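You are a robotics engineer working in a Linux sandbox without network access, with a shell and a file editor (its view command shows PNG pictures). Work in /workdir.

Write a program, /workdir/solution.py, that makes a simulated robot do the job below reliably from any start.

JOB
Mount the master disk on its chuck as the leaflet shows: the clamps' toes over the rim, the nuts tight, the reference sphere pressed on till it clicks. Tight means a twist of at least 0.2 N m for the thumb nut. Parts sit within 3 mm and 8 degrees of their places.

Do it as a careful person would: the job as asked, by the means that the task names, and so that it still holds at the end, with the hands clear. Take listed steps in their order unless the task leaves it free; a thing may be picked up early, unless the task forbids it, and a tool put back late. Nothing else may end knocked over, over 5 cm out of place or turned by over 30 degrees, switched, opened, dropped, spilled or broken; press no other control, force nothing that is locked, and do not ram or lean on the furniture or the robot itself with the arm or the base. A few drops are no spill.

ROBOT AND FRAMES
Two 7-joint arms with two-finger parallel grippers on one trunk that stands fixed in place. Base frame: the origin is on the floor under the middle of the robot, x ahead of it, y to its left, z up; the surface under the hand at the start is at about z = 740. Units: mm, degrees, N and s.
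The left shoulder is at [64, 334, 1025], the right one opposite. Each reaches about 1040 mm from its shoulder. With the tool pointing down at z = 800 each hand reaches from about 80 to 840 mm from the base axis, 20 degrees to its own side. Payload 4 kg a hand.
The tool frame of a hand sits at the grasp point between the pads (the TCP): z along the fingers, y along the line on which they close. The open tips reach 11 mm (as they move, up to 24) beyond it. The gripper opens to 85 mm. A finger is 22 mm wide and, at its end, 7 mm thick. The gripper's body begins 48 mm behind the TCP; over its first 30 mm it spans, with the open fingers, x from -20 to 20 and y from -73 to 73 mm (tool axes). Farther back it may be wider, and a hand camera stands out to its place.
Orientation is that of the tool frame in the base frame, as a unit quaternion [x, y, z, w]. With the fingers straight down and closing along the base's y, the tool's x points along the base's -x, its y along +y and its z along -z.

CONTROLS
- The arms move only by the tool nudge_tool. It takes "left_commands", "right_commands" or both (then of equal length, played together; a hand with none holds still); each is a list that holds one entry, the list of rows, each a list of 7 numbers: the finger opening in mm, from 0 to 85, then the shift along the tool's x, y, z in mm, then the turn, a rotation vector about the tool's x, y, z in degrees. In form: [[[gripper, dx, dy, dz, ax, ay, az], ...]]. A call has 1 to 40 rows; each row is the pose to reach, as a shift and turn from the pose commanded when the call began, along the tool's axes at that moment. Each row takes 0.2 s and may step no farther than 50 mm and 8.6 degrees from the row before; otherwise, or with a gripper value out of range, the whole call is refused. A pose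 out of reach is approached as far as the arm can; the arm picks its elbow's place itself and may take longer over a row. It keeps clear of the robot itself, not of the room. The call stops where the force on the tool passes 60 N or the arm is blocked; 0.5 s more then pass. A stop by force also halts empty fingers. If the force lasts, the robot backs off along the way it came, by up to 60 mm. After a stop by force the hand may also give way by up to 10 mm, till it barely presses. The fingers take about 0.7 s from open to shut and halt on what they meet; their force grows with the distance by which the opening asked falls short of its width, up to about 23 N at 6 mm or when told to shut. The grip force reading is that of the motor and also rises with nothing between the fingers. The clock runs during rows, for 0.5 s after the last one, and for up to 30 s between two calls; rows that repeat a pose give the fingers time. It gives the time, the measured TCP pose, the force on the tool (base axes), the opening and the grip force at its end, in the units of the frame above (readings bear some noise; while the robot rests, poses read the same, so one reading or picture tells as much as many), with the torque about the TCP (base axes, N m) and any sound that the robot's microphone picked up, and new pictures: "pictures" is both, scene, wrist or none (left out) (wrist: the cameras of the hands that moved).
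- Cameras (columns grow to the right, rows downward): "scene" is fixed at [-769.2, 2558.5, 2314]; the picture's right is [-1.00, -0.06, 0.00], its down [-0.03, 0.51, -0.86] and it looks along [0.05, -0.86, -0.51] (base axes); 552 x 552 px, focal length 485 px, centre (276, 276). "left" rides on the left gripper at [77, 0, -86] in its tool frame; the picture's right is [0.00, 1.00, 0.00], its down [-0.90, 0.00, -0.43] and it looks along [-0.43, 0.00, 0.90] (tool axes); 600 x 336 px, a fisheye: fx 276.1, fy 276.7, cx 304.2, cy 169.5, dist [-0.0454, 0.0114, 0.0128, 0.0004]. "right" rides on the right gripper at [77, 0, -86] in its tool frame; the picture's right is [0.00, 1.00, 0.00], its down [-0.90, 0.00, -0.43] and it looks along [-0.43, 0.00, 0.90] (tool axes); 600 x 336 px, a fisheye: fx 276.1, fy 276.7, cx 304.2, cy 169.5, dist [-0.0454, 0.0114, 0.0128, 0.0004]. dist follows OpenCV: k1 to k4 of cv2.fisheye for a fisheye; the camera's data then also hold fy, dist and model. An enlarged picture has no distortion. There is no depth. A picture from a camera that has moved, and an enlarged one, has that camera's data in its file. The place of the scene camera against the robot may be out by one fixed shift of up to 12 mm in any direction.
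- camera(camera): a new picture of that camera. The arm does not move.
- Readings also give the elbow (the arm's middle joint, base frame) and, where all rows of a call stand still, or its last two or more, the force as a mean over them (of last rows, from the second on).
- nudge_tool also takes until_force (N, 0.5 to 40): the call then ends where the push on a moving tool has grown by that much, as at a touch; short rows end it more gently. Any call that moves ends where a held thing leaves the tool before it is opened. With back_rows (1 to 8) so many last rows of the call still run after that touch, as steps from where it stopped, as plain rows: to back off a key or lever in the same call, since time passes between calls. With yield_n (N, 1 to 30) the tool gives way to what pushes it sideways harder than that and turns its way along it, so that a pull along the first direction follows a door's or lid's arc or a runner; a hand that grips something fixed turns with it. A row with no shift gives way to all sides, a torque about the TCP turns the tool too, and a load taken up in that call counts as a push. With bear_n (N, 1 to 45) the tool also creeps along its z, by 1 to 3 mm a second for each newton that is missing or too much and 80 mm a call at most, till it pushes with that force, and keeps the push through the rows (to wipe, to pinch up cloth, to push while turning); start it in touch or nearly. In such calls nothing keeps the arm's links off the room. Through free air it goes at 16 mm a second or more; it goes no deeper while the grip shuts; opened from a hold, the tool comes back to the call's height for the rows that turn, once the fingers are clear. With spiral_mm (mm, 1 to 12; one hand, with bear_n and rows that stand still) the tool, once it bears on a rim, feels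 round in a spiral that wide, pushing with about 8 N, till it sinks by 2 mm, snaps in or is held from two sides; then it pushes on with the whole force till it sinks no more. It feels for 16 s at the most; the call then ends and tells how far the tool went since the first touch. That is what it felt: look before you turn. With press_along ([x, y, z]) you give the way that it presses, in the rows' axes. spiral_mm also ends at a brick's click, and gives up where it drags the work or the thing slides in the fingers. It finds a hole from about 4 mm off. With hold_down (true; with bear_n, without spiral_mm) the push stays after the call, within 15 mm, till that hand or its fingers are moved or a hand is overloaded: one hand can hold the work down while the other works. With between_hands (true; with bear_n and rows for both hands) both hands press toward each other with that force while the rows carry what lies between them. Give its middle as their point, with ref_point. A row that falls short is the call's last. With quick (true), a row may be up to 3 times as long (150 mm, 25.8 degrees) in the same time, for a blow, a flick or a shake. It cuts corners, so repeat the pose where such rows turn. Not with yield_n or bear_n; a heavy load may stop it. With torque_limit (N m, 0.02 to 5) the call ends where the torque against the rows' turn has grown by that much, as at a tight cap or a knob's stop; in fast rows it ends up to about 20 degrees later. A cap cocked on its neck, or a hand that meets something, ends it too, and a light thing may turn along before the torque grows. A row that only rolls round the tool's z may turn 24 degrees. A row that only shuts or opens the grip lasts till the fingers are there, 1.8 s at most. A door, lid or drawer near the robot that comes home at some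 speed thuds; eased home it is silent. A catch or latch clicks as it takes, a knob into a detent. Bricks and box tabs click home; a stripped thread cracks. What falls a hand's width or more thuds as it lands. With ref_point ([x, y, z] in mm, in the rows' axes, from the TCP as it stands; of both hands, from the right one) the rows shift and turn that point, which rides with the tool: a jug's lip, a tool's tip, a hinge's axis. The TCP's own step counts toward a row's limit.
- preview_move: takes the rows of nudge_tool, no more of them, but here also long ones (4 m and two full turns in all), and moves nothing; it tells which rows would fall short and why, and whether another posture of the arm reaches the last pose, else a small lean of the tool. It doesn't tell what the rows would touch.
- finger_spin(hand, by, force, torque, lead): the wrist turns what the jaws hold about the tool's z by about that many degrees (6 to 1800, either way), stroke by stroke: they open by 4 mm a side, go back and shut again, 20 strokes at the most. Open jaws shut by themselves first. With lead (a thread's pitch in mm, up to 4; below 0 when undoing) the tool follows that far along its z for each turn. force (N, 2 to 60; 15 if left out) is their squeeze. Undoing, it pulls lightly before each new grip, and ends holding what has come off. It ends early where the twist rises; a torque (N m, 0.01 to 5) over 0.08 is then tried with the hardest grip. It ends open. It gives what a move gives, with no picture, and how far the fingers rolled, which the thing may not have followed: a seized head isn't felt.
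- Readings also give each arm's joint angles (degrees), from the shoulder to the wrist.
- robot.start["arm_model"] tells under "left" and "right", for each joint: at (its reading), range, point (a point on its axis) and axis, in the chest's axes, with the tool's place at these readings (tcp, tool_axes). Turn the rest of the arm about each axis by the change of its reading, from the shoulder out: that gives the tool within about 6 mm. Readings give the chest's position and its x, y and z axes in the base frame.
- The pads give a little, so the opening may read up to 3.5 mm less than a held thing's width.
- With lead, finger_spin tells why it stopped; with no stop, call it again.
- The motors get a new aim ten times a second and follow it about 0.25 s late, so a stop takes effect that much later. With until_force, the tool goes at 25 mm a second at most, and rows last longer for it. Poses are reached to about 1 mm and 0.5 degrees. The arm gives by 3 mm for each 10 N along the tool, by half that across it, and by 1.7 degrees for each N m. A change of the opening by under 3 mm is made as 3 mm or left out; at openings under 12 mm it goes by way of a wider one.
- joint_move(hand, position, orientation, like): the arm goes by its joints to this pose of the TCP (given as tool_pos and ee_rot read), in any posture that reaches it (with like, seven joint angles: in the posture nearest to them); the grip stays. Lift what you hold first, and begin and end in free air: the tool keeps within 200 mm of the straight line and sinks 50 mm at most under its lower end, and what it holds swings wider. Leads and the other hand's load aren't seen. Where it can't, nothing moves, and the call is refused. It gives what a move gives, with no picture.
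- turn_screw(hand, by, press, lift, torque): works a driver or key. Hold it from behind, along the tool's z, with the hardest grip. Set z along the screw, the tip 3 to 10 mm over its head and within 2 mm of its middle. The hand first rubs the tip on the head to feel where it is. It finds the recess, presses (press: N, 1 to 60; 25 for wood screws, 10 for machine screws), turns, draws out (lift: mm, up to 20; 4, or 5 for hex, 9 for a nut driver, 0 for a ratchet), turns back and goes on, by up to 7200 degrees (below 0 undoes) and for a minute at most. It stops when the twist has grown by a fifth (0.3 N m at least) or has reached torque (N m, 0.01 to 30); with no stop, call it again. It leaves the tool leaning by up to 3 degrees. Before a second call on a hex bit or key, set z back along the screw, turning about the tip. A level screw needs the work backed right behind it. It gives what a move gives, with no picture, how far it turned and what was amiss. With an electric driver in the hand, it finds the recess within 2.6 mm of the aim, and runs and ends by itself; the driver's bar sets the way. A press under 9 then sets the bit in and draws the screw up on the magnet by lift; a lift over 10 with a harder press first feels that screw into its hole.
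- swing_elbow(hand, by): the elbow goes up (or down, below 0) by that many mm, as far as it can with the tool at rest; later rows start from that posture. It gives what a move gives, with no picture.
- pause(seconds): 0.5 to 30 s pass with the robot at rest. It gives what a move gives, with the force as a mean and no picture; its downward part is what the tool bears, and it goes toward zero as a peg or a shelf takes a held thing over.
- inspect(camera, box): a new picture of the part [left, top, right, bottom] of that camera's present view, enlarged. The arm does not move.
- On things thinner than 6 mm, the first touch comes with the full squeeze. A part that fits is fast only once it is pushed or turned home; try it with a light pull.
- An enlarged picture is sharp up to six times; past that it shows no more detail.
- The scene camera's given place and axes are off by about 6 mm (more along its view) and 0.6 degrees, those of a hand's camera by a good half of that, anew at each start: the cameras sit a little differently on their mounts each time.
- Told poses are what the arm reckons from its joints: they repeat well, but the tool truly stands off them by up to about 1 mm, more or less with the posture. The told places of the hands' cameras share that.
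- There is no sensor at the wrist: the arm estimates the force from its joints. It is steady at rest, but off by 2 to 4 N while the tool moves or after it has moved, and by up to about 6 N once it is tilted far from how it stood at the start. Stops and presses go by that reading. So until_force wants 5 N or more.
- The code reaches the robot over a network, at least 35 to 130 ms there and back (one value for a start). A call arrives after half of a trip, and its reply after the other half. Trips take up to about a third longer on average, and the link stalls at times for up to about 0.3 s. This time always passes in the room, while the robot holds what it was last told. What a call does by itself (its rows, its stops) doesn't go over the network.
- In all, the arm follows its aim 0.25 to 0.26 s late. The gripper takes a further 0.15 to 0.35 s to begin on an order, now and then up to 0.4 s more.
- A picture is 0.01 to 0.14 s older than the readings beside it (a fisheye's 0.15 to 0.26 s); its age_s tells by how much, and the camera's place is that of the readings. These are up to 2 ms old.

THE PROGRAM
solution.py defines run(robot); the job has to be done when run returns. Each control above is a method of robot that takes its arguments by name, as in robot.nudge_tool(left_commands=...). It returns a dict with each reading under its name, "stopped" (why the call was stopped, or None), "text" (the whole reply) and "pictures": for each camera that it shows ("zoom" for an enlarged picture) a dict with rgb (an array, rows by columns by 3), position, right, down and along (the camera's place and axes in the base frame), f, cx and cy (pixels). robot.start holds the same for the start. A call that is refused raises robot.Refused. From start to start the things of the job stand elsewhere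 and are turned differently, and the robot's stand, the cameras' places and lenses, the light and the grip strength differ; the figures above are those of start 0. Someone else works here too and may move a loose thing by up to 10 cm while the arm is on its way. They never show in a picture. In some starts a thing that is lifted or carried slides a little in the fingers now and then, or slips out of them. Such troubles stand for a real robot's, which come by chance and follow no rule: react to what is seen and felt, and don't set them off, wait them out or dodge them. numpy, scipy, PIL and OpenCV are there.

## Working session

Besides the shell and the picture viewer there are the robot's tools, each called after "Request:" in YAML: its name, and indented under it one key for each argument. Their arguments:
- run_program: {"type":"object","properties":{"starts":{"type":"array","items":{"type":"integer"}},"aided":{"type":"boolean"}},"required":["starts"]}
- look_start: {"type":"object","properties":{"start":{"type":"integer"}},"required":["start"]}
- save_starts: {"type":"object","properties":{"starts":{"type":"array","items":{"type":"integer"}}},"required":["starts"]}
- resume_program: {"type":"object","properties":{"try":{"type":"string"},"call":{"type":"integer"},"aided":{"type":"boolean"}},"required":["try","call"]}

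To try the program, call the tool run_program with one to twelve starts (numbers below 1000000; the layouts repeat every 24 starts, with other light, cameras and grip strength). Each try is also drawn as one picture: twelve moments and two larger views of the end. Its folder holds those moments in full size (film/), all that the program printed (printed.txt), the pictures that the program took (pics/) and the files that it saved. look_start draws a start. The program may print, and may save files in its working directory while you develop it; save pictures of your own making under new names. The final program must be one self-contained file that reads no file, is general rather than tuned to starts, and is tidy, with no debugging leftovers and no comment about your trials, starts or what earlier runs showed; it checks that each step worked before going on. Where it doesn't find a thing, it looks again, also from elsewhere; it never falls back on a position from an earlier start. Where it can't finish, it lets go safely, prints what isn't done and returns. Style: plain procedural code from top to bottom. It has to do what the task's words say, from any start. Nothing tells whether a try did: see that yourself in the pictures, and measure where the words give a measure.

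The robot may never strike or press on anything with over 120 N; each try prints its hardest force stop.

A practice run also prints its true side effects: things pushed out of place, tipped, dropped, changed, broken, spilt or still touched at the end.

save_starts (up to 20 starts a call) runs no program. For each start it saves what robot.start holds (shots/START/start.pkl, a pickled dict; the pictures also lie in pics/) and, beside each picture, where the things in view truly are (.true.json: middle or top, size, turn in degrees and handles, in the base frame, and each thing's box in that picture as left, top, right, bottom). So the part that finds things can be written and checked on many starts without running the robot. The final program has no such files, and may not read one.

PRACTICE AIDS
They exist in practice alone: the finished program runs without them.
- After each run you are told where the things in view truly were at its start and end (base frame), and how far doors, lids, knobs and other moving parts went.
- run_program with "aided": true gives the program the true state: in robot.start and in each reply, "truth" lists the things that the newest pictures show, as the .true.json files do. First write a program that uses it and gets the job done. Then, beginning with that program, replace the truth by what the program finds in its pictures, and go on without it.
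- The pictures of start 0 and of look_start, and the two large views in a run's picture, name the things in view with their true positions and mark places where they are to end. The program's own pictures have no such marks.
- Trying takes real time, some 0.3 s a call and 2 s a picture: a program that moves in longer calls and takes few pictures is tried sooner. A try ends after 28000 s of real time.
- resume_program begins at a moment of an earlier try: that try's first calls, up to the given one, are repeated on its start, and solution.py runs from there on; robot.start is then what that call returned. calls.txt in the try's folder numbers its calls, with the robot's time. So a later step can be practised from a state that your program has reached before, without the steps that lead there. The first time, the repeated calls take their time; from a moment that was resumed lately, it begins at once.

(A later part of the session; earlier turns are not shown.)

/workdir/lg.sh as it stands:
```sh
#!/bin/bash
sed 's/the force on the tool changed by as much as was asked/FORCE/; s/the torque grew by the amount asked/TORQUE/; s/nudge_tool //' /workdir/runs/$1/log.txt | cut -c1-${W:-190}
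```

```bash
cd /workdir; ./lg.sh 033_start34 | sed 's/ F \[[^]]*\] gap [0-9.]*//' | cut -c1-150
```

```text
 survey 0 call 20
LOOK AGAIN
  # 33   pos [616.4, -503.9, 914.1] [-29.5, 45.8, -25.0, 66.2, 18.5, 71.8, 105.4]
  # 34   pos [499.1, -551.6, 981.0] [-20.9, 27.7, 9.7, 82.5, -5.0, 70.1, -15.2]
  # 35   pos [380.8, -598.5, 1046.1] [-7.3, 18.3, 45.5, 89.4, -13.5, 77.9, -138.4]
  # 36   pos [375.6, -601.1, 1049.7] [-6.5, 18.0, 47.3, 89.4, -13.7, 78.4, -144.7]
  # 37 pause   pos [375.3, -601.4, 1049.5] [-6.6, 18.1, 47.3, 89.4, -13.6, 78.4, -144.5]
  # 38 camera   pos None F None gap None None
  # 39   pos [530.4, -601.2, 1049.4] [-9.1, 32.3, 41.0, 68.1, -23.6, 82.8, -143.0]
  # 40 pause   pos [530.3, -601.0, 1049.7] [-9.1, 32.1, 41.0, 68.3, -23.7, 82.6, -142.9]
  # 41 camera   pos None F None gap None None
  # 42   pos [660.1, -599.7, 1049.0] [-11.7, 39.8, 36.0, 56.0, -32.8, 76.0, -141.6]
  # 43 pause   pos [660.0, -599.1, 1049.4] [-11.7, 39.5, 36.0, 56.4, -32.9, 75.7, -141.4]
  # 44 camera   pos None F None gap None None
  # 45   pos [660.3, -330.7, 1050.2] [14.0, 30.1, 30.9, 71.3, -25.8, 68.1, -142.0]
  # 46 pause   pos [660.6, -330.6, 1049.4] [13.6, 30.2, 30.7, 71.3, -26.0, 68.1, -141.3]
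  # 47 camera   pos None F None gap None None
  # 48   pos [529.3, -329.0, 1050.6] [22.2, 20.0, 33.9, 84.2, -14.2, 74.6, -147.2]
  # 49 pause   pos [530.5, -329.0, 1050.3] [22.1, 20.3, 33.9, 83.8, -14.3, 74.9, -147.1]
  # 50 camera   pos None F None gap None None
  # 51   pos [384.1, -330.4, 1050.3] [30.7, 2.2, 32.7, 103.9, -1.4, 74.0, -156.7]
  # 52 pause   pos [384.7, -330.5, 1050.3] [30.6, 2.4, 32.7, 103.6, -1.5, 74.3, -156.6]
  # 53 camera   pos None F None gap None None
 survey 0.0 call 53
  # 54   pos [581.6, -486.3, 901.8] [-3.6, 31.2, 28.3, 100.2, -40.6, 41.9, -115.4]
  # 55 pause   pos [581.6, -486.4, 901.7] [-3.6, 31.2, 28.3, 100.2, -40.6, 41.9, -115.4]
  # 56 inspect   pos None F None gap None None
 v 16 plate again [-1.18, -0.5] ([0.2, -0.1, -0.1], np.float64(-0.0)) 0.84
  # 57   pos [580.9, -487.6, 901.8] [-3.8, 31.2, 28.3, 100.3, -40.6, 41.9, -115.1]
HOVER
  # 58   pos [558.2, -553.6, 835.2] [-17.6, 41.0, 22.3, 93.5, -39.0, 47.2, -92.6]
[np.float64(29.26), np.float64(27.59), np.float64(27.59), np.float64(26.26), np.float64(26.26)]
  # 59   pos [557.8, -554.1, 835.3] [-17.6, 41.0, 22.4, 93.5, -39.0, 47.2, -92.6]
TRAVEL
  # 60   pos [564.3, -550.3, 835.4] [-28.1, 43.0, -4.5, 84.1, 0.1, 50.4, 9.7]
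  # 61   pos [566.9, -549.0, 834.9] [-31.8, 45.7, -14.9, 80.2, 12.8, 55.7, 47.0]
  # 62   pos [567.2, -550.0, 829.6] [-31.8, 46.1, -14.7, 80.3, 12.9, 55.1, 47.0]
STROKE [567.28, -549.58, 828.9]
  # 63   pos [568.0, -549.1, 828.5] [-14.7, 45.5, 15.2, 81.0, -12.7, 55.3, -46.3]
  # 64   pos [567.2, -550.1, 829.1] [-32.2, 46.3, -15.4, 80.3, 13.4, 55.1, 46.5]
STROKE [567.28, -549.58, 828.9]
  # 65   pos [566.7, -549.2, 828.9] [-15.7, 45.2, 14.3, 81.4, -12.6, 54.9, -46.0]
  # 66   pos [567.9, -550.0, 828.1] [-31.3, 46.3, -14.2, 80.1, 12.7, 55.2, 47.1]
STROKE [567.28, -549.58, 828.9]
  # 67   pos [567.1, -549.6, 829.3] [-15.7, 45.4, 14.1, 80.9, -12.2, 55.5, -46.5]
  # 68   pos [567.6, -549.7, 828.6] [-31.5, 46.2, -14.5, 80.5, 13.0, 54.9, 46.7]
FLIP
  # 69   pos [567.1, -549.4, 836.0] [-31.6, 45.5, -14.7, 80.2, 12.8, 55.7, 46.8]
  # 70   pos [716.5, -545.2, 836.1] [-24.8, 47.2, -8.0, 104.9, -3.1, -21.5, 9.7]
  # 71   pos [760.8, -546.0, 837.3] [-21.9, 50.0, -6.3, 96.3, -5.0, -16.4, 9.6]
  at lean
  # 72   pos [715.8, -546.1, 837.6] [-25.3, 47.2, -8.3, 105.2, -2.4, -22.2, 9.2]
  # 73   pos [509.9, -559.5, 835.8] [-8.0, 40.6, 31.0, 94.8, -26.7, 49.7, -62.6]
  # 74   pos [500.7, -560.5, 835.6] [-7.4, 41.3, 32.8, 94.3, -26.7, 52.2, -67.1]
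  upright
  # 75   pos [564.0, -550.6, 867.5] [-26.3, 42.2, -4.6, 78.7, 3.6, 59.6, 46.8]
  # 76   pos [566.7, -549.9, 868.6] [-27.1, 42.5, -6.4, 78.0, 5.1, 60.0, 52.8]
  # 77   pos [699.9, -599.7, 836.2] [17.8, 58.5, 46.6, 96.2, -14.0, 0.6, -40.0]
  at lean
  # 78   pos [500.9, -559.3, 835.5] [-4.7, 42.4, 37.7, 94.3, -31.0, 53.9, -63.7]
  upright
  # 79   pos [563.8, -550.0, 866.8] [-23.5, 41.8, 0.2, 79.2, 0.0, 59.0, 49.6]
  # 80   pos [566.9, -549.6, 868.4] [-24.3, 42.1, -1.6, 78.4, 1.4, 59.6, 55.2]
  # 81   pos [499.9, -560.2, 837.7] [-80.4, 54.3, -51.7, 135.8, -5.8, -34.7, 56.5]
  at lean
  # 82   pos [499.4, -560.0, 835.3] [-3.6, 40.7, 39.5, 99.2, -36.1, 48.9, -47.9]
  # 83   pos [499.8, -559.8, 835.2] [-1.4, 44.2, 43.4, 94.3, -34.9, 56.1, -60.2]
  upright
  # 84   pos [564.0, -550.2, 867.1] [-19.9, 41.8, 6.9, 79.3, -5.4, 59.2, 53.7]
  # 85   pos [567.1, -549.8, 868.8] [-20.7, 41.9, 5.1, 78.6, -4.0, 59.6, 59.2]
FORCED
  # 86   pos [472.9, -544.2, 1008.0] [1.4, 27.1, 45.4, 85.4, -19.8, 75.9, -68.0]
  # 87   pos [429.8, -541.9, 1070.0] [13.3, 24.2, 66.2, 84.5, -22.2, 85.8, -127.3]
  # 88 joint_move   pos [450.4, -500.0, 1050.1] [-52.0, 21.0, -41.0, 85.3, -166.0, -78.7, 10.3]
  # 89   pos [429.1, -540.2, 1069.9] [-57.8, 20.0, -40.4, 82.7, -167.0, -81.8, 17.4]
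  # 90 joint_move   pos [430.4, -540.2, 1070.2] [3.3, 18.7, 46.7, 84.6, -13.7, 82.3, -136.2]
  # 91   pos [524.3, -546.0, 930.7] [-19.4, 33.1, 9.5, 83.0, -5.9, 64.4, -3.0]
  # 92   pos [566.1, -549.0, 868.5] [-27.3, 42.4, -7.0, 78.2, 5.6, 60.0, 52.1]
grip force 0.2 joints [-80.4, 2.2, -51.7, 56.0, -167.0, -81.8, -157.2] [35.3, 58.5, 66.2, 135.8, 18.5, 86.5, 105.5]
```

```bash
cd /workdir && ls && wc -l src/*.py && cat b.sh
```

```text
__pycache__
b.sh
dev
ex1.py
lg.sh
lib0.py
montage.py
pics
runs
shots
solution.py
src
src_023
src_031
start0
summ.py
summ.txt
  232 src/a_models.py
  147 src/b_vision.py
  178 src/c_arm.py
  222 src/d_survey.py
  306 src/e_pick.py
  172 src/f_mount.py
   57 src/g_run.py
  105 src/t_dev.py
   23 src/t_hand.py
   16 src/t_run1.py
   24 src/t_survey.py
   18 src/t_tq.py
 1500 total
#!/bin/bash
# b.sh [run call [experiment file]]
cd /workdir
cat src/[a-r]_*.py src/t_dev.py > solution.py
if [ -n "$1" ]; then echo "RESUME='/workdir/runs/$1/ck_$2.z'" >> solution.py; else echo "RESUME=None" >> solution.py; fi
[ -n "$3" ] && cat $3 >> solution.py
python3 -m py_compile solution.py
```

```bash
cd /workdir && cat src/a_*.py src/b_*.py
```

```text
"""Mounts the master disk on its chuck in the leaflet's order: three rests on the pins, the disk on
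the rests, three toe clamps on the studs, three thumb nuts, and the reference sphere on the hub.

The right hand does the work. Parts are found by their colour in a survey of the bench, and measured
by fitting the edges of their shapes to enlarged pictures. Poses are 4 x 4 matrices in the base
frame; a part's origin is the middle of its bore at its foot. Units: mm, degrees, N.
"""
from functools import lru_cache
from itertools import product

import cv2
import numpy as np
from scipy.spatial import ConvexHull, KDTree
from scipy.spatial.transform import Rotation

BENCH = 740.0                            # nominal height of the bench
SHOULDER = np.array([60.0, -333.0, 1025.0])
WRIST = 310.0                            # from the TCP back to the middle of the wrist
REACH = (265.0, 718.0)                   # comfortable distances of the wrist from the shoulder
AREA = (250, 930, -860, -50)             # x and y limits of the search
CELL = 2.0                               # side of a cell of the survey maps
WORK_BOX = [164, 20, 444, 300]           # the part of the hand's picture that holds grip and goal
PLATE_BOX = [154, 0, 454, 290]           # the part of it that holds the whole plate
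TIGHT, FIRM, LEAST = 0.3, 0.45, 0.21     # a nut's twist in N m: to stand, at most, and if the fingers slip first
STROKE = 112.0                           # one turning stroke on a nut
THREAD = 2160.0                          # a nut's way down its stud: six turns of 1 mm
inv = np.linalg.inv


class Setback(Exception):
    """A step didn't work."""


# ---------------------------------------------------------------- geometry

def frame(xyz=(0, 0, 0), turn=(0, 0, 0)):
    pose = np.eye(4)
    pose[:3, :3] = Rotation.from_rotvec(turn, degrees=True).as_matrix()
    pose[:3, 3] = xyz
    return pose


def spin(angle):
    return frame(turn=(0, 0, angle))


def apply(pose, points):
    return np.asarray(points, float) @ pose[:3, :3].T + pose[:3, 3]


def turn_of(pose):
    return Rotation.from_matrix(pose[:3, :3]).as_rotvec(degrees=True)


def heading(vector):
    return np.degrees(np.arctan2(vector[1], vector[0]))


def lean(pose):
    """Angle between a pose's z axis and the vertical."""
    return np.degrees(np.arccos(np.clip(pose[2, 2], -1, 1)))


def at(pose, xyz):
    """The same orientation at another place."""
    out = pose.copy()
    out[:3, 3] = xyz
    return out


def raised(pose, by):
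    return frame((0, 0, by)) @ pose


def downward(xyz, yaw, pitch=0.0):
    """Tool pose with the fingers down. At yaw 0 the camera is on the robot's side; a positive pitch
    lowers the camera's side."""
    return frame(xyz, (0, 0, yaw)) @ frame(turn=(0, 180 - pitch, 0))


HOME = downward((430, -540, BENCH + 330), 0)


# ---------------------------------------------------------------- shapes

def ring(radius, z, n=32):
    a = np.arange(n) * 2 * np.pi / n
    radius *= 1 + (np.pi / n) ** 2 / 3
    return np.c_[radius * np.cos(a), radius * np.sin(a), np.full(n, float(z))]


def turned(*profile, n=32):
    return np.vstack([ring(radius, z, n) for radius, z in profile])


def prism(section, half_width):
    return np.array([(x, y, z) for x, z in section for y in (-half_width, half_width)], float)


def block(xs, ys, zs):
    return np.array([(x, y, z) for x in xs for y in ys for z in zs], float)


def shape(solids, marks=(), step=1.0):
    """A shape made of convex solids (their corner points) and of flat outlines that are dark inside.
    Each edge sample holds: point, direction, both faces' normals, is a crease, is a mark, weight."""
    samples, planes = [], []

    def add_edge(a, b, normal_1, normal_2, crease, mark):
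        length = np.linalg.norm(b - a)
        count = max(1, round(length / step))
        for t in (np.arange(count) + 0.5) / count:
            samples.append([*(a + t * (b - a)), *((b - a) / length), *normal_1, *normal_2,
                            crease, mark, min(1, length / count / step)])

    for corners in solids:
        hull = ConvexHull(corners)
        planes.append(np.unique(hull.equations.round(5), axis=0))
        normals = hull.equations[:, :3]
        for i, (facet, neighbours) in enumerate(zip(hull.simplices, hull.neighbors)):
            for k, j in enumerate(neighbours):
                cosine = normals[i] @ normals[j]
                if j > i and cosine < 0.99999:
                    add_edge(*corners[np.delete(facet, k)], normals[i], normals[j], cosine < 0.85, False)
    for outline in marks:
        for a, b in zip(outline, np.roll(outline, -1, 0)):
            add_edge(a, b, *[(0, 0, 1 if a[2] > 0 else -1)] * 2, True, True)
    return {"edges": np.array(samples), "planes": planes, "solids": solids, "corners": np.vstack(solids)}


PINS = [spin(60 + 120 * k) @ frame((65.5, 0, 15)) for k in range(3)]
STUDS = [spin(120 * k) @ frame((81, 0, 15)) for k in range(3)]
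DISK_SEAT = frame((0, 0, 29))
# The leaflet's steps: each part with its seat in the plate's frame.
STEPS = [*(("rest", pin) for pin in PINS), ("disk", DISK_SEAT), *(("clamp", stud) for stud in STUDS),
         *(("nut", raised(stud, 27)) for stud in STUDS), ("sphere", frame((0, 0, 56)))]


def plate_shape(mounted=()):
    """The chuck plate, as one shape with what is mounted on it."""
    solids = [turned((100, 0), (99.1, 15), n=64)]
    solids += [apply(seat, solid) for kind, seat in mounted for solid in SHAPES[kind]["solids"]]
    rail = ((10.4, 0), (10.4, 2.5), (11.7, 5), (14.4, 5), (14.4, 0))
    for pin, stud in zip(PINS, STUDS):
        solids.append(apply(pin, turned((3.95, 0), (3.95, 7.5), (2.65, 9), n=16)))
        solids.append(apply(stud, turned((2.95, 0), (2.95, 34), (1.95, 35), n=16)))
        for side in (1, -1):
            solids.append(apply(stud, [(x, side * y, z) for x in (-9, 9) for y, z in rail]))
    grooves = [ring(r + 0.55 * side, 15.3, 60)[::side] for r in (19.95, 39.9) for side in (1, -1)]
    return shape(solids, grooves, step=1.5)


def finger_tips_shape():
    """The ends of the open fingers in the tool frame: only their outline as the hand's camera sees it."""
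    corner = [(6 + 5 * np.cos(a), 7.2 + 5 * np.sin(a)) for a in np.radians(np.linspace(0, 90, 5))] + [(11, -12)]
    tips = shape([np.array([(flip * x, side * y, z) for x, z in corner for flip in (1, -1) for y in (42.75, 49.35)])
                  for side in (1, -1)], step=0.7)
    x, y, z = tips["edges"][:, :3].T
    return dict(tips, edges=tips["edges"][(z > -11.9) & ((x < 3) | (z > 7.3)) & ((x < 8.5) | (abs(y) > 42.8))])


def ball(radius, z):
    return turned(*[(radius * np.cos(a), z + radius * np.sin(a)) for a in np.radians(range(-80, 81, 16))], n=20)


SHAPES = {
    "fingers": finger_tips_shape(),
    "leaflet": shape([prism([(0, 0), (1, 0), (141, 265), (142, 265)], 210)], step=6),
    "plate": plate_shape(),
    "rest": shape([turned((10.7, 0), (10.85, 14)), turned((4.85, 14), (4.85, 16.6), (2.1, 24), n=20)]),
    "disk": shape([turned((60, 0), (60, 4.4), (59.7, 5), n=64), turned((14.9, 5), (14.9, 25.8), (14, 27)),
                   turned((3.9, 27), (3.9, 33), (2.85, 35), n=20)]),
    "clamp": shape([prism([(-10.9, 0), (10.9, 0), (10.9, 26.8), (-10.9, 26.8)], 9.75),
                    prism([(-10.9, 19), (-27.7, 19), (-27.7, 22), (-22.8, 26.8), (-10.9, 26.8)], 8)],
                   [ring(3.55, 26.8, 20), ring(3.55, 0, 20)[::-1]]),
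    "nut": shape([turned((12.8, 5.2), (12.45, 15)), turned((8, 0), (8, 5.2), n=24)],
                 [ring(3.2, 15, 20), ring(3.2, 0, 20)[::-1]]),
    "sphere": shape([turned((10.75, 0), (10.8, 14), (3.8, 19.2)), turned((3.9, 19), (3.9, 30), n=20), ball(7.9, 30)]),
}

# For each part: width in the grip, heights over its foot of the finger tips and of the middle of its hold,
# and how far over its seat its foot meets the pin, stud or cones.
PARTS = {
    "rest": {"width": 22, "tips": 3.0, "hold": 7, "entry": 9},
    "disk": {"width": 30, "tips": 8.5, "hold": 16, "entry": 10},
    "clamp": {"width": 20, "tips": 8.5, "hold": 18, "entry": 35},
    "nut": {"width": 26, "tips": 4.0, "hold": 10, "entry": 8},
    "sphere": {"width": 22, "tips": 5.5, "hold": 7, "entry": 8},
}


def resting(kind, turn):
    """A part's pose with this orientation, lying on the plane z = 0 with its hold over the origin."""
    turn = at(turn, 0)
    return at(turn, (*-turn[:2, 2] * PARTS[kind]["hold"], -apply(turn, SHAPES[kind]["corners"])[:, 2].min()))


def hold_point(kind, pose):
    return apply(pose, (0, 0, PARTS[kind]["hold"]))


def near_outline(kind, pose, spots, margin):
    """Which spots lie under a part, or within a margin of it."""
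    sides = ConvexHull(apply(pose, SHAPES[kind]["corners"])[:, :2]).equations
    return (spots @ sides[:, :2].T + sides[:, 2]).max(-1) < margin


def distance_to(thing, pose, points):
    """How far each point is outside a shape, roughly; below 0 inside it."""
    local = apply(inv(pose), points)
    return np.min([(local @ planes[:, :3].T + planes[:, 3]).max(1) for planes in thing["planes"]], 0)


def finger_reach(gap):
    """How far the finger tips stand out beyond the TCP."""
    return 24.3 - 13.3 * (gap / 85) ** 2


@lru_cache
def fingers_shape(gap):
    tip, y = finger_reach(gap), gap / 2
    pad = block((-11.5, 11.5), (y - 0.3, y + 7.3), (tip - 38, tip + 1))
    back = block((-10, 10), (y + 7, y + 13), (tip - 45, tip - 6))
    links = np.vstack([block((-14, 14), (y, y + 31), (tip - 41,)), block((-20, 20), (8, 71), (-75, -95))])
    return shape([solid * (1, side, 1) for solid in (pad, back, links) for side in (1, -1)], step=50)


HAND = shape([block((-20, 20), (-43, 43), (-100, -48)), turned((38, -98), (38, -300), n=12),
              block((-56, -20), (-18, 18), (-127, -82)), block((30, 82), (-48, 48), (-177, -128)),
              prism([(38, -125), (38, -112), (65, -88), (87, -78), (103, -110), (80, -125)], 17)], step=50)


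# ---------------------------------------------------------------- measuring in pictures
# A view is a picture's data, with "tool" (the tool's pose), "eye" (the camera's pose) and "covers"
# (shapes and poses of what hides other things in it).

def project(view, points):
    x, y, z = np.moveaxis((points - view["eye"][:3, 3]) @ view["eye"][:3, :3], -1, 0)
    if view.get("model") == "fisheye":
        r = np.hypot(x, y)
        angle = np.arctan2(r, z)
        scale = angle * np.polyval([*view["dist"][::-1], 1], angle ** 2) / np.maximum(r, 1e-9)
    else:
        scale = 1 / np.maximum(z, 1e-3)
    return np.stack([view["cx"] + view["f"] * x * scale,
                     view["cy"] + view.get("fy", view["f"]) * y * scale], -1) - 0.5


def sample(image, pixels):
    pixels = np.clip(pixels, -9, 9999).astype(np.float32)
    return cv2.remap(image, pixels[..., 0], pixels[..., 1], cv2.INTER_LINEAR, borderMode=cv2.BORDER_REPLICATE)


def hidden(points, eye, thing):
    """Which points the thing's solids hide from the eye (all in the thing's frame)."""
    out = np.zeros(len(points), bool)
    for planes in thing["planes"]:
        start = points @ planes[:, :3].T + planes[:, 3] + 0.12
        slope = (eye - points) @ planes[:, :3].T
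        t = -start / np.where(abs(slope) < 1e-9, 1e-9, slope)
        out |= np.where(slope < 0, t, 0).max(1).clip(0) < np.where(slope >= 0, t, 1).min(1).clip(None, 1)
    return out


def visible_edges(view, thing, pose, covers=()):
    """The edge samples that show in the view, with their pixels and their normals in the picture."""
    edges, eye = thing["edges"], view["eye"][:3, 3]
    own_eye = apply(inv(pose), eye)
    front_1 = ((own_eye - edges[:, :3]) * edges[:, 6:9]).sum(1) > 0
    front_2 = ((own_eye - edges[:, :3]) * edges[:, 9:12]).sum(1) > 0
    edges = edges[(front_1 != front_2) | (front_1 & (edges[:, 12] > 0))]
    pixels = project(view, apply(pose, edges[:, :3]))
    edges = edges[((pixels > 5) & (pixels < np.array(view["rgb"].shape[1::-1]) - 6)).all(1)]
    for cover, place in [(thing, pose), *view["covers"], *covers]:
        edges = edges[~hidden(apply(inv(place) @ pose, edges[:, :3]), apply(inv(place), eye), cover)]
    pixels = project(view, apply(pose, edges[:, :3]))
    along = project(view, apply(pose, edges[:, :3] + 0.1 * edges[:, 3:6])) - pixels
    along /= np.linalg.norm(along, axis=1, keepdims=True) + 1e-12
    return edges, pixels, np.c_[-along[:, 1], along[:, 0]]


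def tones(view, blur):
    """The picture blurred, on a scale on which dark and bright edges count alike."""
    key = ("tones", blur)
    if key not in view:
        rgb = view["rgb"].astype(np.float32)
        view[key] = np.sqrt(cv2.GaussianBlur(rgb * (130 / max(np.percentile(rgb, 70), 40)), (0, 0), blur) + 8)
    return view[key]


def match_edges(view, thing, pose, reach, covers=()):
    """Seeks the picture's edge across each visible edge sample, within reach pixels.
    Gives the samples' points, the pixels found, the normals, the weights and the weights' possible sum."""
    edges, pixels, normals = visible_edges(view, thing, pose, covers)
    if len(edges) == 0:
        return edges[:, :3], pixels, normals, np.zeros(0), 0.0
    steps = np.arange(-reach - 2, reach + 2.01, 0.5)
    across = pixels[:, None] + steps[:, None] * normals[:, None]
    along = normals[:, None, ::-1] * (-1, 1)
    profile = np.mean([sample(tones(view, 0.8), across + k * along) for k in range(-2, 3)], 0)
    slope = profile[:, 4:] - profile[:, :-4]
    strength = np.where(edges[:, 13:14] > 0, 1.7 * slope.mean(2).clip(0), np.linalg.norm(slope, axis=2))
    peaks = (strength[:, 1:-1] >= strength[:, :-2]) & (strength[:, 1:-1] > strength[:, 2:])
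    best = (peaks * np.sqrt(strength[:, 1:-1]) * np.exp(-0.5 * (steps[3:-3] / reach) ** 2)).argmax(1)
    before, top, after = (strength[np.arange(len(best)), best + k] for k in range(3))
    offset = steps[best + 3] + 0.25 * ((before - after) / np.minimum(before - 2 * top + after, -1e-9)).clip(-1, 1)
    weights = peaks.any(1) * edges[:, 14] * ((top - 0.2) / 0.5).clip(0, 1)
    return edges[:, :3], pixels + offset[:, None] * normals, normals, weights, edges[:, 14].sum()


def misfit(view, pose, matches):
    points, pixels, normals = matches[:3]
    return ((project(view, apply(pose, points)) - pixels) * normals).sum(1)


def adjust(errors, weights, x, spread, scale):
    """Robust least squares on errors(x), with a prior of the given spread about x = 0."""
    error = errors(x)
    slopes = np.array([(errors(x + 1e-3 * e) - error) / 1e-3 for e in np.eye(len(x))]).T
    prior, step = np.diag(1 / np.square(spread)), np.zeros(len(x))
    for _ in range(5):
        left = error + slopes @ step
        w = weights / (1 + (left / scale) ** 2) ** 2 / (4 * scale) ** 2
        step -= np.linalg.solve(slopes.T @ (slopes * w[:, None]) + prior, slopes.T @ (w * left) + prior @ (x + step))
    return x + step


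def refine(views, thing, guess, spread, covers=(), axes=np.eye(3), reaches=(8, 5, 3, 2, 2)):
    """Fits a shape's pose to the views. spread tells how far it may shift along and turn about the axes.
    Gives the pose and its support: the share of its visible edges that the pictures bear out."""
    def pose(x):
        return at(frame(turn=axes @ x[3:]) @ guess, guess[:3, 3] + axes @ x[:3])

    def errors(x):
        return np.concatenate([misfit(view, pose(x), found) for view, found in zip(views, matches)])

    x = np.zeros(6)
    for reach in reaches:
        matches = [match_edges(view, thing, pose(x), reach, covers) for view in views]
        if min(found[4] for found in matches) < 20:
            return guess, 0.0
        weights = np.concatenate([found[3] for found in matches])
        x = adjust(errors, weights, x, spread, 0.35 * reach)
    return pose(x), float(weights @ (abs(errors(x)) < 1.2) / sum(found[4] for found in matches))


def edge_field(view, blur):
    """Strength and direction of the picture's edges, in a form that can be summed along an outline."""
    key = ("edges", blur)
    if key not in view:
        dy, dx = np.gradient(tones(view, blur) * (2.5 * blur), axis=(0, 1))
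        field = np.dstack([(dx * dx - dy * dy).sum(2), 4 * (dx * dy).sum(2)])
        view[key] = field / ((dx * dx + dy * dy).sum(2) + 1.0)[..., None]
    return view[key]


def search(views, thing, guesses, spans, step, covers=(), axes=np.eye(3)):
    """Slides each guessed pose within spans along the axes; gives each one's best place, the best first."""
    shifts = np.array(list(product(*[np.arange(-span, span + 0.01, step) for span in spans]))) @ axes.T
    pixel = np.linalg.norm(guesses[0][:3, 3] - views[0]["eye"][:3, 3]) / views[0]["f"]
    blur, found = round(max(1.0, 0.45 * step / pixel), 1), []
    for guess in guesses:
        scores = np.zeros(len(shifts))
        for view in views:
            edges, _, normals = visible_edges(view, thing, guess, covers)
            if len(edges) >= 10:
                some = slice(None, None, 1 + len(edges) // 500)
                (nx, ny), weights = normals[some].T, edges[some, 14]
                field = sample(edge_field(view, blur), project(view, apply(guess, edges[some, :3]) + shifts[:, None]))
                agreement = field[..., 0] * (nx * nx - ny * ny) + field[..., 1] * nx * ny
                scores += agreement @ weights / np.sqrt(weights.sum() * len(weights))
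        found.append((scores.max(), frame(shifts[scores.argmax()]) @ guess))
    return [pose for _, pose in sorted(found, key=lambda entry: -entry[0])]


def best_fit(views, thing, guesses, spread, **options):
    return max((refine(views, thing, guess, spread, **options) for guess in guesses), key=lambda fit: fit[1])
```

```bash
cd /workdir && cat src/c_*.py src/d_*.py
```

```text
# ---------------------------------------------------------------- the arm
# The state s holds the robot, its last reply, the camera's mount and what is known of the parts.

def call(s, control, **arguments):
    try:
        s["reply"] = getattr(s["robot"], control)(**arguments)
    except s["robot"].Refused as refusal:
        raise Setback(f"a call was refused: {refusal}") from refusal
    s["heard"] += s["reply"].get("heard") or ""
    return s["reply"]


def tool_pose(s, hand="right"):
    reply = s["reply"]
    return frame(reply[hand + "_tool_pos"], Rotation.from_quat(reply[hand + "_ee_rot"]).as_rotvec(degrees=True))


def opening(s):
    return s["reply"]["right_finger_gap"]


def bearing(point):
    return heading(np.asarray(point)[:2] - SHOULDER[:2])


def overreach(tool):
    """How far a tool pose takes the wrist out of its comfortable reach."""
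    distance = np.linalg.norm(apply(tool, (0, 0, -WRIST)) - SHOULDER)
    return max(0, REACH[0] - distance, distance - REACH[1])


def yaw_of(pose, near=None):
    """A tool pose's yaw, counted on through the wrist's range: within half a turn of the middle of that."""
    near = bearing(pose[:3, 3]) + 175 if near is None else near
    return near + (heading(pose[:3, 1]) - 90 - near + 180) % 360 - 180


def present_yaw(s):
    pose = tool_pose(s)
    return yaw_of(pose, bearing(pose[:3, 3]) + 180 + s["reply"]["right_joint angles"][6])


def has_arrived(s, goal, distance, angle):
    off = inv(goal) @ tool_pose(s)
    return np.linalg.norm(off[:3, 3]) < distance and np.linalg.norm(turn_of(off)) < angle


def follow(s, path, **options):
    """Moves the tool from where it is through these poses. Gives the reason of a stop, or None."""
    origin = tool_pose(s)
    for first in range(0, len(path), 20):
        if not has_arrived(s, origin, 12, 8):
            return None
        steps = [inv(origin) @ pose for pose in path[first:first + 20]]
        rows = [[s["gap"], *step[:3, 3].tolist(), *turn_of(step).tolist()] for step in steps]
        stopped = call(s, "nudge_tool", right_commands=[rows], **options)["stopped"]
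        if stopped and s["held"] and "left the tool" in stopped:
            s["held"] = None
            raise Setback("the part slipped out of the fingers")
        if stopped:
            return stopped
        origin = origin @ steps[-1]
    return None


def course(pose, near):
    """A tool pose as position, lean (a rotation vector) and yaw, the latter within half a turn of near."""
    axis = np.cross((0, 0, -1), pose[:3, 2])
    tilt = axis / max(np.linalg.norm(axis), 1e-9) * (180 - lean(pose))
    return np.r_[pose[:3, 3], tilt, yaw_of(frame(turn=-tilt) @ pose, near)]


def move(s, goal, step=35.0, yaw=None, **options):
    """Moves the tool in a straight line, in rows of at most step mm. Without a yaw it turns the short way."""
    start = course(tool_pose(s), present_yaw(s))
    change = course(goal, start[6] if yaw is None else yaw) - start
    count = np.ceil(max(1, np.linalg.norm(change[:3]) / step, (np.linalg.norm(change[3:6]) + abs(change[6])) / 7.5))
    stations = [start + change * k / count for k in np.arange(1, count + 1)]
    return follow(s, [frame(x[:3], x[3:6]) @ downward((0, 0, 0), x[6]) for x in stations], **options)


def go(s, goal, **options):
    """A move through free air, which has to arrive."""
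    stopped = move(s, goal, **options)
    if not stopped and not has_arrived(s, goal, 3, 2):
        stopped = move(s, goal, **options)
    if stopped or not has_arrived(s, goal, 6, 4):
        raise Setback(f"a move didn't arrive: {stopped or 'out of reach'}")


def settle(s, goal):
    """Goes to a pose, and corrects what friction in the joints leaves of the move. Small moves overshoot."""
    go(s, goal, step=10)
    for _ in range(2):
        pose = tool_pose(s)
        if np.linalg.norm((goal - pose)[:2, 3]) > 0.5:
            go(s, at(goal, 0.6 * pose[:3, 3] + 0.4 * goal[:3, 3]))


def lower(s, goal, force):
    """Lowers the tool toward a pose with at most this force, up to three times. Gives the height that is left."""
    for _ in range(3):
        pose = tool_pose(s)
        move(s, raised(goal, -3), step=max(1.5, (pose - goal)[2, 3] / 15), until_force=force)
        left = (tool_pose(s) - goal)[2, 3]
        if left < 2:
            break
    return left


def set_gap(s, gap):
    s["gap"] = float(gap)
    call(s, "nudge_tool", right_commands=[[[s["gap"], 0, 0, 0, 0, 0, 0]] * 3])


def lowest_point(s, pose):
    """Height of the lowest point of the fingers and what they hold, with the tool at this pose."""
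    reach = finger_reach(opening(s))
    heights = apply(pose, [(-11, 0, reach), (11, 0, reach)])[:, 2]
    if s["held"]:
        heights = np.r_[heights, apply(pose @ s["grip"], SHAPES[s["held"]]["corners"])[:, 2]]
    return heights.min()


def above(s, pose):
    """The pose, lifted till the tool passes over everything on the bench."""
    return raised(pose, max(0, s["bench"] + s["clear"] - lowest_point(s, pose)))


def rise(s):
    pose = tool_pose(s)
    if above(s, pose)[2, 3] > pose[2, 3] + 3:
        go(s, above(s, pose), step=12)


def mend_posture(s):
    """Takes the arm back to its usual posture where a strong lean of the tool has flipped the wrist."""
    joints = s["reply"]["right_joint angles"]
    if abs(joints[2]) > 75 or abs(joints[4]) > 100:
        move(s, at(tool_pose(s), HOME[:3, 3]))
        call(s, "joint_move", hand="right", position=HOME[:3, 3].tolist(),
             orientation=Rotation.from_matrix(HOME[:3, :3]).as_quat().tolist(), like=s["posture"])


def travel(s, goal):
    """Goes to a pose over the things on the bench. Near the leaflet the hand only moves straight in
    and out, and the wrist turns at a distance from it."""
    rise(s)
    mend_posture(s)
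    start, end, yaw = tool_pose(s), above(s, goal), yaw_of(goal)
    limit = np.inf if s["leaflet"] is None else s["leaflet"][0, 3] - 30
    if np.linalg.norm((end - start)[:2, 3]) > 25 or abs(yaw - present_yaw(s)) > 10:
        if start[0, 3] > limit:
            go(s, at(start, (limit, *start[1:3, 3])))
        if end[0, 3] > limit:
            go(s, at(end, (limit, *end[1:3, 3])), yaw=yaw)
    go(s, end, yaw=yaw)
    if end[2, 3] > goal[2, 3]:
        go(s, goal, step=15)


def look(s, box=WORK_BOX):
    """A view from the resting hand: enlarged, or the whole picture without a box."""
    call(s, "pause", seconds=0.5)
    robot, tool = s["robot"], tool_pose(s)
    picture = robot.inspect(camera="right", box=box)["pictures"]["zoom"] if box else \
        robot.camera(camera="right")["pictures"]["right"]
    return dict(picture, tool=tool, eye=tool @ s["mount"], bare=s["bare"],
                covers=[(fingers_shape(round(opening(s))), tool)])


def viewpoint(s, point, distance, yaw, pitch=0.0):
    """Tool pose that has the point in the upper part of the picture, clear of the fingers."""
    pose = downward((0, 0, 0), yaw, pitch)
    eye = pose @ s["mount"] @ frame(turn=(13, 0, 0))
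    return at(pose, point - distance * eye[:3, 2] - eye[:3, 3])


# ---------------------------------------------------------------- finding the things

def survey(s, shift=0.0):
    """Takes whole pictures of the bench from six places."""
    set_gap(s, 85)
    s["survey"] = []
    for x, y, pitch in ((375, -600, 0), (530, -600, 5), (660, -600, 18),
                        (660, -330, 18), (530, -330, 5), (385, -330, 0)):
        place = (x, y + shift, BENCH + 310)
        travel(s, downward(place, bearing(place) + 20, pitch))
        view = look(s, None)
        height, width = view["rgb"].shape[:2]
        view["bare"] = s["bare"] = np.median(view["rgb"][:height // 2, width // 5:-width // 5], (0, 1))
        s["survey"].append(view)
    s["fresh"] = True


def ramp(values, none, full):
    return ((values - none) / (full - none)).clip(0, 1)


def colours(view):
    """How much each pixel has each part's colour, and how much it differs from the bare bench (0 to 1).
    Metal also counts where its glare blinds the camera."""
    rgb = cv2.GaussianBlur(view["rgb"].astype(np.float32), (0, 0), 0.8)
    logs = np.log(rgb / view["bare"] + 0.1)
    red, blue, light = logs[..., 0] - logs[..., 1], logs[..., 2] - logs[..., 1], logs.max(2)
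    glare = ramp(rgb[..., :2].min(2), 235, 245)
    gold = np.maximum(ramp(blue, -0.12, -0.32) * ramp(red, 0.6, 0.4), glare)
    maps = {"plate": np.maximum(ramp(blue - red, 0.02, 0.1) * ramp(light, -0.6, -0.4), ramp(rgb[..., 2], 232, 244)),
            "rest": ramp(light, -0.25, -0.6) * ramp(abs(blue - red), 0.9, 0.6),
            "disk": gold, "nut": gold,
            "clamp": ramp(blue - red, 0.55, 0.9),
            "sphere": ramp(red, 0.3, 0.6)}
    rough = np.linalg.norm(np.gradient(logs, axis=(0, 1)), axis=0).max(2)
    maps["clutter"] = np.max([*maps.values(), ramp(rough, 0.04, 0.1)], 0)
    return {name: values.astype(np.float32) for name, values in maps.items()}


def cells():
    """The bench points that the maps' cells stand for."""
    return np.stack(np.meshgrid(np.arange(AREA[0], AREA[1], CELL), np.arange(AREA[2], AREA[3], CELL), indexing="ij"), -1)


def bench_maps(s, height):
    """Maps of the colours at a height. A cell counts only as far as all pictures agree on it,
    which leaves out the drawings on the leaflet. At the bench's front, one picture will do."""
    points = np.dstack([cells(), np.full(cells().shape[:2], height)])
    maps, seen = {}, 0
    for view in s["survey"]:
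        view["eye"] = view["tool"] @ s["mount"]
        pixels = project(view, points)
        shown = (pixels[..., 1] > 1) & (pixels[..., 1] < view["cy"] + 20) & \
            (np.linalg.norm(pixels - (view["cx"], view["cy"]), axis=2) < 0.98 * view["f"])
        seen = seen + shown
        for name, values in colours(view).items():
            maps[name] = np.minimum(maps.get(name, 1), np.where(shown, sample(values, pixels), 1))
    known = seen >= np.where(points[..., 0] < 400, 1, 2)
    return {name: (values * known).astype(np.float32) for name, values in maps.items()}


def candidates(s, kind):
    """Places where the survey shows a blot of the part's colour and size, the likeliest first.
    Other things are as dark as a rest, but don't stand as free."""
    def mean_over(values, inner, outer):
        radius = np.hypot(*np.mgrid[-outer:outer + 1:CELL, -outer:outer + 1:CELL])
        kernel = ((radius >= inner) & (radius <= outer)).astype(np.float32)
        return cv2.filter2D(values, -1, kernel / kernel.sum(), borderType=cv2.BORDER_CONSTANT)

    core, halo = {"plate": (96, 110), "disk": (58, 66), "clamp": (10, 26), "nut": (10, 20)}.get(kind, (8, 18))
    fill = mean_over(s["maps"][kind], 0, core) - mean_over(s["maps"][kind], halo, halo + 10)
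    crowding = mean_over(s["maps"]["clutter"], halo, halo + 10) * (kind == "rest")
    grid, places = cells(), []
    while fill.max() > 0.25 and len(places) < 8:
        merit = np.where(fill > 0.25, fill - 2 * crowding, -np.inf)
        places.append(grid[np.unravel_index(merit.argmax(), merit.shape)])
        fill[np.linalg.norm(grid - places[-1], axis=2) < halo + 6] = 0
    return places


def surface(s, spots):
    """Height of what a loose part lies on at these spots: the bench, the plate or the mounted disk."""
    radius = np.linalg.norm(spots - s["plate"][:2, 3], axis=-1)
    return s["bench"] + 15 * (radius < 100) + 19 * (radius < 60) * any(kind == "disk" for kind, _ in s["mounted"])


def wipe(s, where, spare=None):
    for name, values in s["maps"].items():
        if name != spare:
            values[where] = 0


def map_loose_things(s, sought=None):
    """Makes the maps of what lies on the bench. On the plate they show only the colour of a sought part."""
    s["maps"] = bench_maps(s, surface(s, cells()) + 10)
    wipe(s, np.linalg.norm(cells() - s["plate"][:2, 3], axis=2) < 108, spare=sought)
    for kind, seat in s["mounted"]:
        if kind == sought or (kind, sought) == ("disk", "nut"):
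            wipe(s, near_outline(kind, s["plate"] @ seat, cells(), 4), spare="clutter")
    if s["leaflet"] is not None:
        x, y = np.moveaxis((cells() - s["leaflet"][:2, 3]) @ s["leaflet"][:2, :2], -1, 0)
        wipe(s, (x > -8) & (abs(y) < 215))


def find_leaflet(s):
    """The pose of the leaflet, which leans back behind the plate, or None."""
    x, y = s["plate"][:2, 3]
    views = [dict(view, eye=view["tool"] @ s["mount"]) for view in s["survey"][1:5]]
    guesses = [frame((x + dx, y + dy, s["bench"])) for dx in (140, 220) for dy in range(-240, 241, 80)]
    guesses = search(views, SHAPES["leaflet"], guesses, (42, 42, 0), 3)
    pose, support = best_fit(views, SHAPES["leaflet"], guesses[:6], (8, 8, 0.1, 0.1, 0.3, 3))
    return pose if support > 0.5 else None


def see_plate(s, centre, turn, distance, pitch):
    """Looks at the plate near a rough centre. Gives the view, the plate's pose and its support.
    Of the three turns in which it looks alike, the nearest to the known one is taken."""
    point, plate = np.r_[centre, s["bench"] + 15], plate_shape(s["mounted"])
    travel(s, viewpoint(s, point, distance, bearing(point) + turn, pitch))
    view = look(s, PLATE_BOX)
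    heights = range(-16, 17, 4) if s["plate"] is None else [0]
    guesses = search([view], plate, [frame((*centre, s["bench"] + dz)) for dz in heights], (30, 30, 0), 2.5)
    pose, _ = best_fit([view], plate, guesses[:2], (9, 9, 9, 0.5, 0.5, 0.01), reaches=(10, 6, 4, 2))
    turns = np.arange(-60, 60, 1.5) + (0 if s["plate"] is None else heading(s["plate"][:3, 0]))
    guesses = search([view], plate, [pose @ spin(turn) for turn in turns], (0, 0, 0), 1.5)
    return view, *best_fit([view], plate, guesses[:2], (3, 3, 3, 0.5, 0.5, 2), reaches=(4, 3, 2, 2))


def match_fingers(view):
    """The edges of the open fingers in a view, or None where they don't stand out."""
    view, axes = dict(view, covers=[]), view["eye"][:3, :3]
    guesses = [frame(depth * axes[:, 2]) @ view["tool"] for depth in range(-18, 19, 3)]
    pose, support = best_fit([view], SHAPES["fingers"], search([view], SHAPES["fingers"], guesses, (15, 15, 0), 0.8, axes=axes)[:3],
                             (4, 4, 4, 0.3, 0.3, 0.3))
    return match_edges(view, SHAPES["fingers"], pose, 2) if support > 0.8 else None


def calibrate(s, centre):
    """Looks at the plate from all round, and solves for its pose and the camera's true mount, from
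    the plate and the finger tips together. Gives False where there is no plate."""
    sights, fingers = [], []
    for turn, distance, pitch in ((25, 240, 20), (115, 280, 0), (205, 240, 0), (295, 250, 0)):
        view, pose, support = see_plate(s, centre, turn, distance, pitch)
        if support > 0.6:
            sights.append((view, pose, match_edges(view, SHAPES["plate"], pose, 2)))
            centre = pose[:2, 3]
        elif not sights:
            return False
        matches = match_fingers(view)
        if matches:
            fingers.append((view, matches))
    if len(sights) < 3 or not fingers:
        return False
    first = frame((*centre, BENCH), (0, 0, heading(sights[0][1][:3, 0])))
    likes = [spin(120 * round(heading((inv(first) @ pose)[:3, 0]) / 120)) for _, pose, _ in sights]

    def unpack(x):
        mount, *arm_errors = [frame(part[:3], part[3:]) for part in x[4:].reshape(-1, 6)]
        return frame(x[:3]) @ first @ spin(x[3]), mount @ s["mount"], arm_errors

    def errors(x):
        plate, mount, arm_errors = unpack(x)
        return np.concatenate([misfit(dict(view, eye=view["tool"] @ off @ mount), plate @ like, matches)
                               for (view, _, matches), like, off in zip(sights, likes, arm_errors)] +
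                              [misfit(dict(view, eye=mount), np.eye(4), matches) for view, matches in fingers])

    spread = np.r_[9, 9, 9, 3, 5, 5, 5, 0.6, 0.6, 0.6, np.tile([0.25] * 3 + [0.08] * 3, len(sights))]
    x, weights = np.zeros(len(spread)), np.concatenate([entry[-1][3] for entry in sights + fingers])
    for scale in (30, 10, 3, 1, 0.6, 0.6):
        x = adjust(errors, weights, x, spread, scale)
    if np.median(abs(errors(x))) > 0.7:
        return False
    s["plate"], s["mount"], _ = unpack(x)
    s["bench"] = s["plate"][2, 3]
    return True


def begin(robot):
    """The state at the start, with the camera's mount as it is told."""
    s = {"robot": robot, "reply": robot.start, "gap": 85.0, "bench": BENCH, "plate": None, "leaflet": None,
         "clear": 74.0, "held": None, "grip": None, "lie": None, "mounted": [], "heard": "", "bare": None,
         "bumps": [], "posture": list(robot.start["right_joint angles"])}
    told = robot.start["pictures"]["right"]
    axes = Rotation.from_matrix(np.c_[told["right"], told["down"], told["along"]])
    s["mount"] = inv(tool_pose(s)) @ frame(told["position"], axes.as_rotvec(degrees=True))
    return s


def park_left_hand(s):
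    pose = tool_pose(s, "left")
    shift = apply(inv(pose), (420, 260, BENCH + 330))
    rows = [[85.0, *(shift * k / 12).tolist(), 0, 0, 0] for k in range(1, 13)]
    call(s, "nudge_tool", left_commands=[rows])


def find_plate(s):
    for shift in (0, 60):
        survey(s, shift)
        s["maps"] = bench_maps(s, BENCH + 15)
        for centre in candidates(s, "plate")[:3]:
            if calibrate(s, centre):
                s["leaflet"] = find_leaflet(s)
                map_loose_things(s)
                s["there at first"] = s["maps"]["clutter"] > 0.5
                return
    raise Setback("the chuck plate isn't to be seen")


def look_again(s, kind, shift=0.0):
    """Surveys the bench afresh for a part, and follows the plate if that has been shifted."""
    survey(s, shift)
    s["maps"] = bench_maps(s, s["bench"] + 15)
    for centre in [*candidates(s, "plate")[:1], s["plate"][:2, 3]]:
        _, pose, support = see_plate(s, centre, 25, 240, 20)
        if support > 0.5:
            if np.linalg.norm((pose - s["plate"])[:2, 3]) > 1.2 or abs(turn_of(inv(s["plate"]) @ pose)[2]) > 0.6:
                s["plate"] = frame((*pose[:2, 3], s["bench"]), (0, 0, heading(pose[:3, 0])))
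            break
    map_loose_things(s, kind)
    set_gap(s, 50)
```

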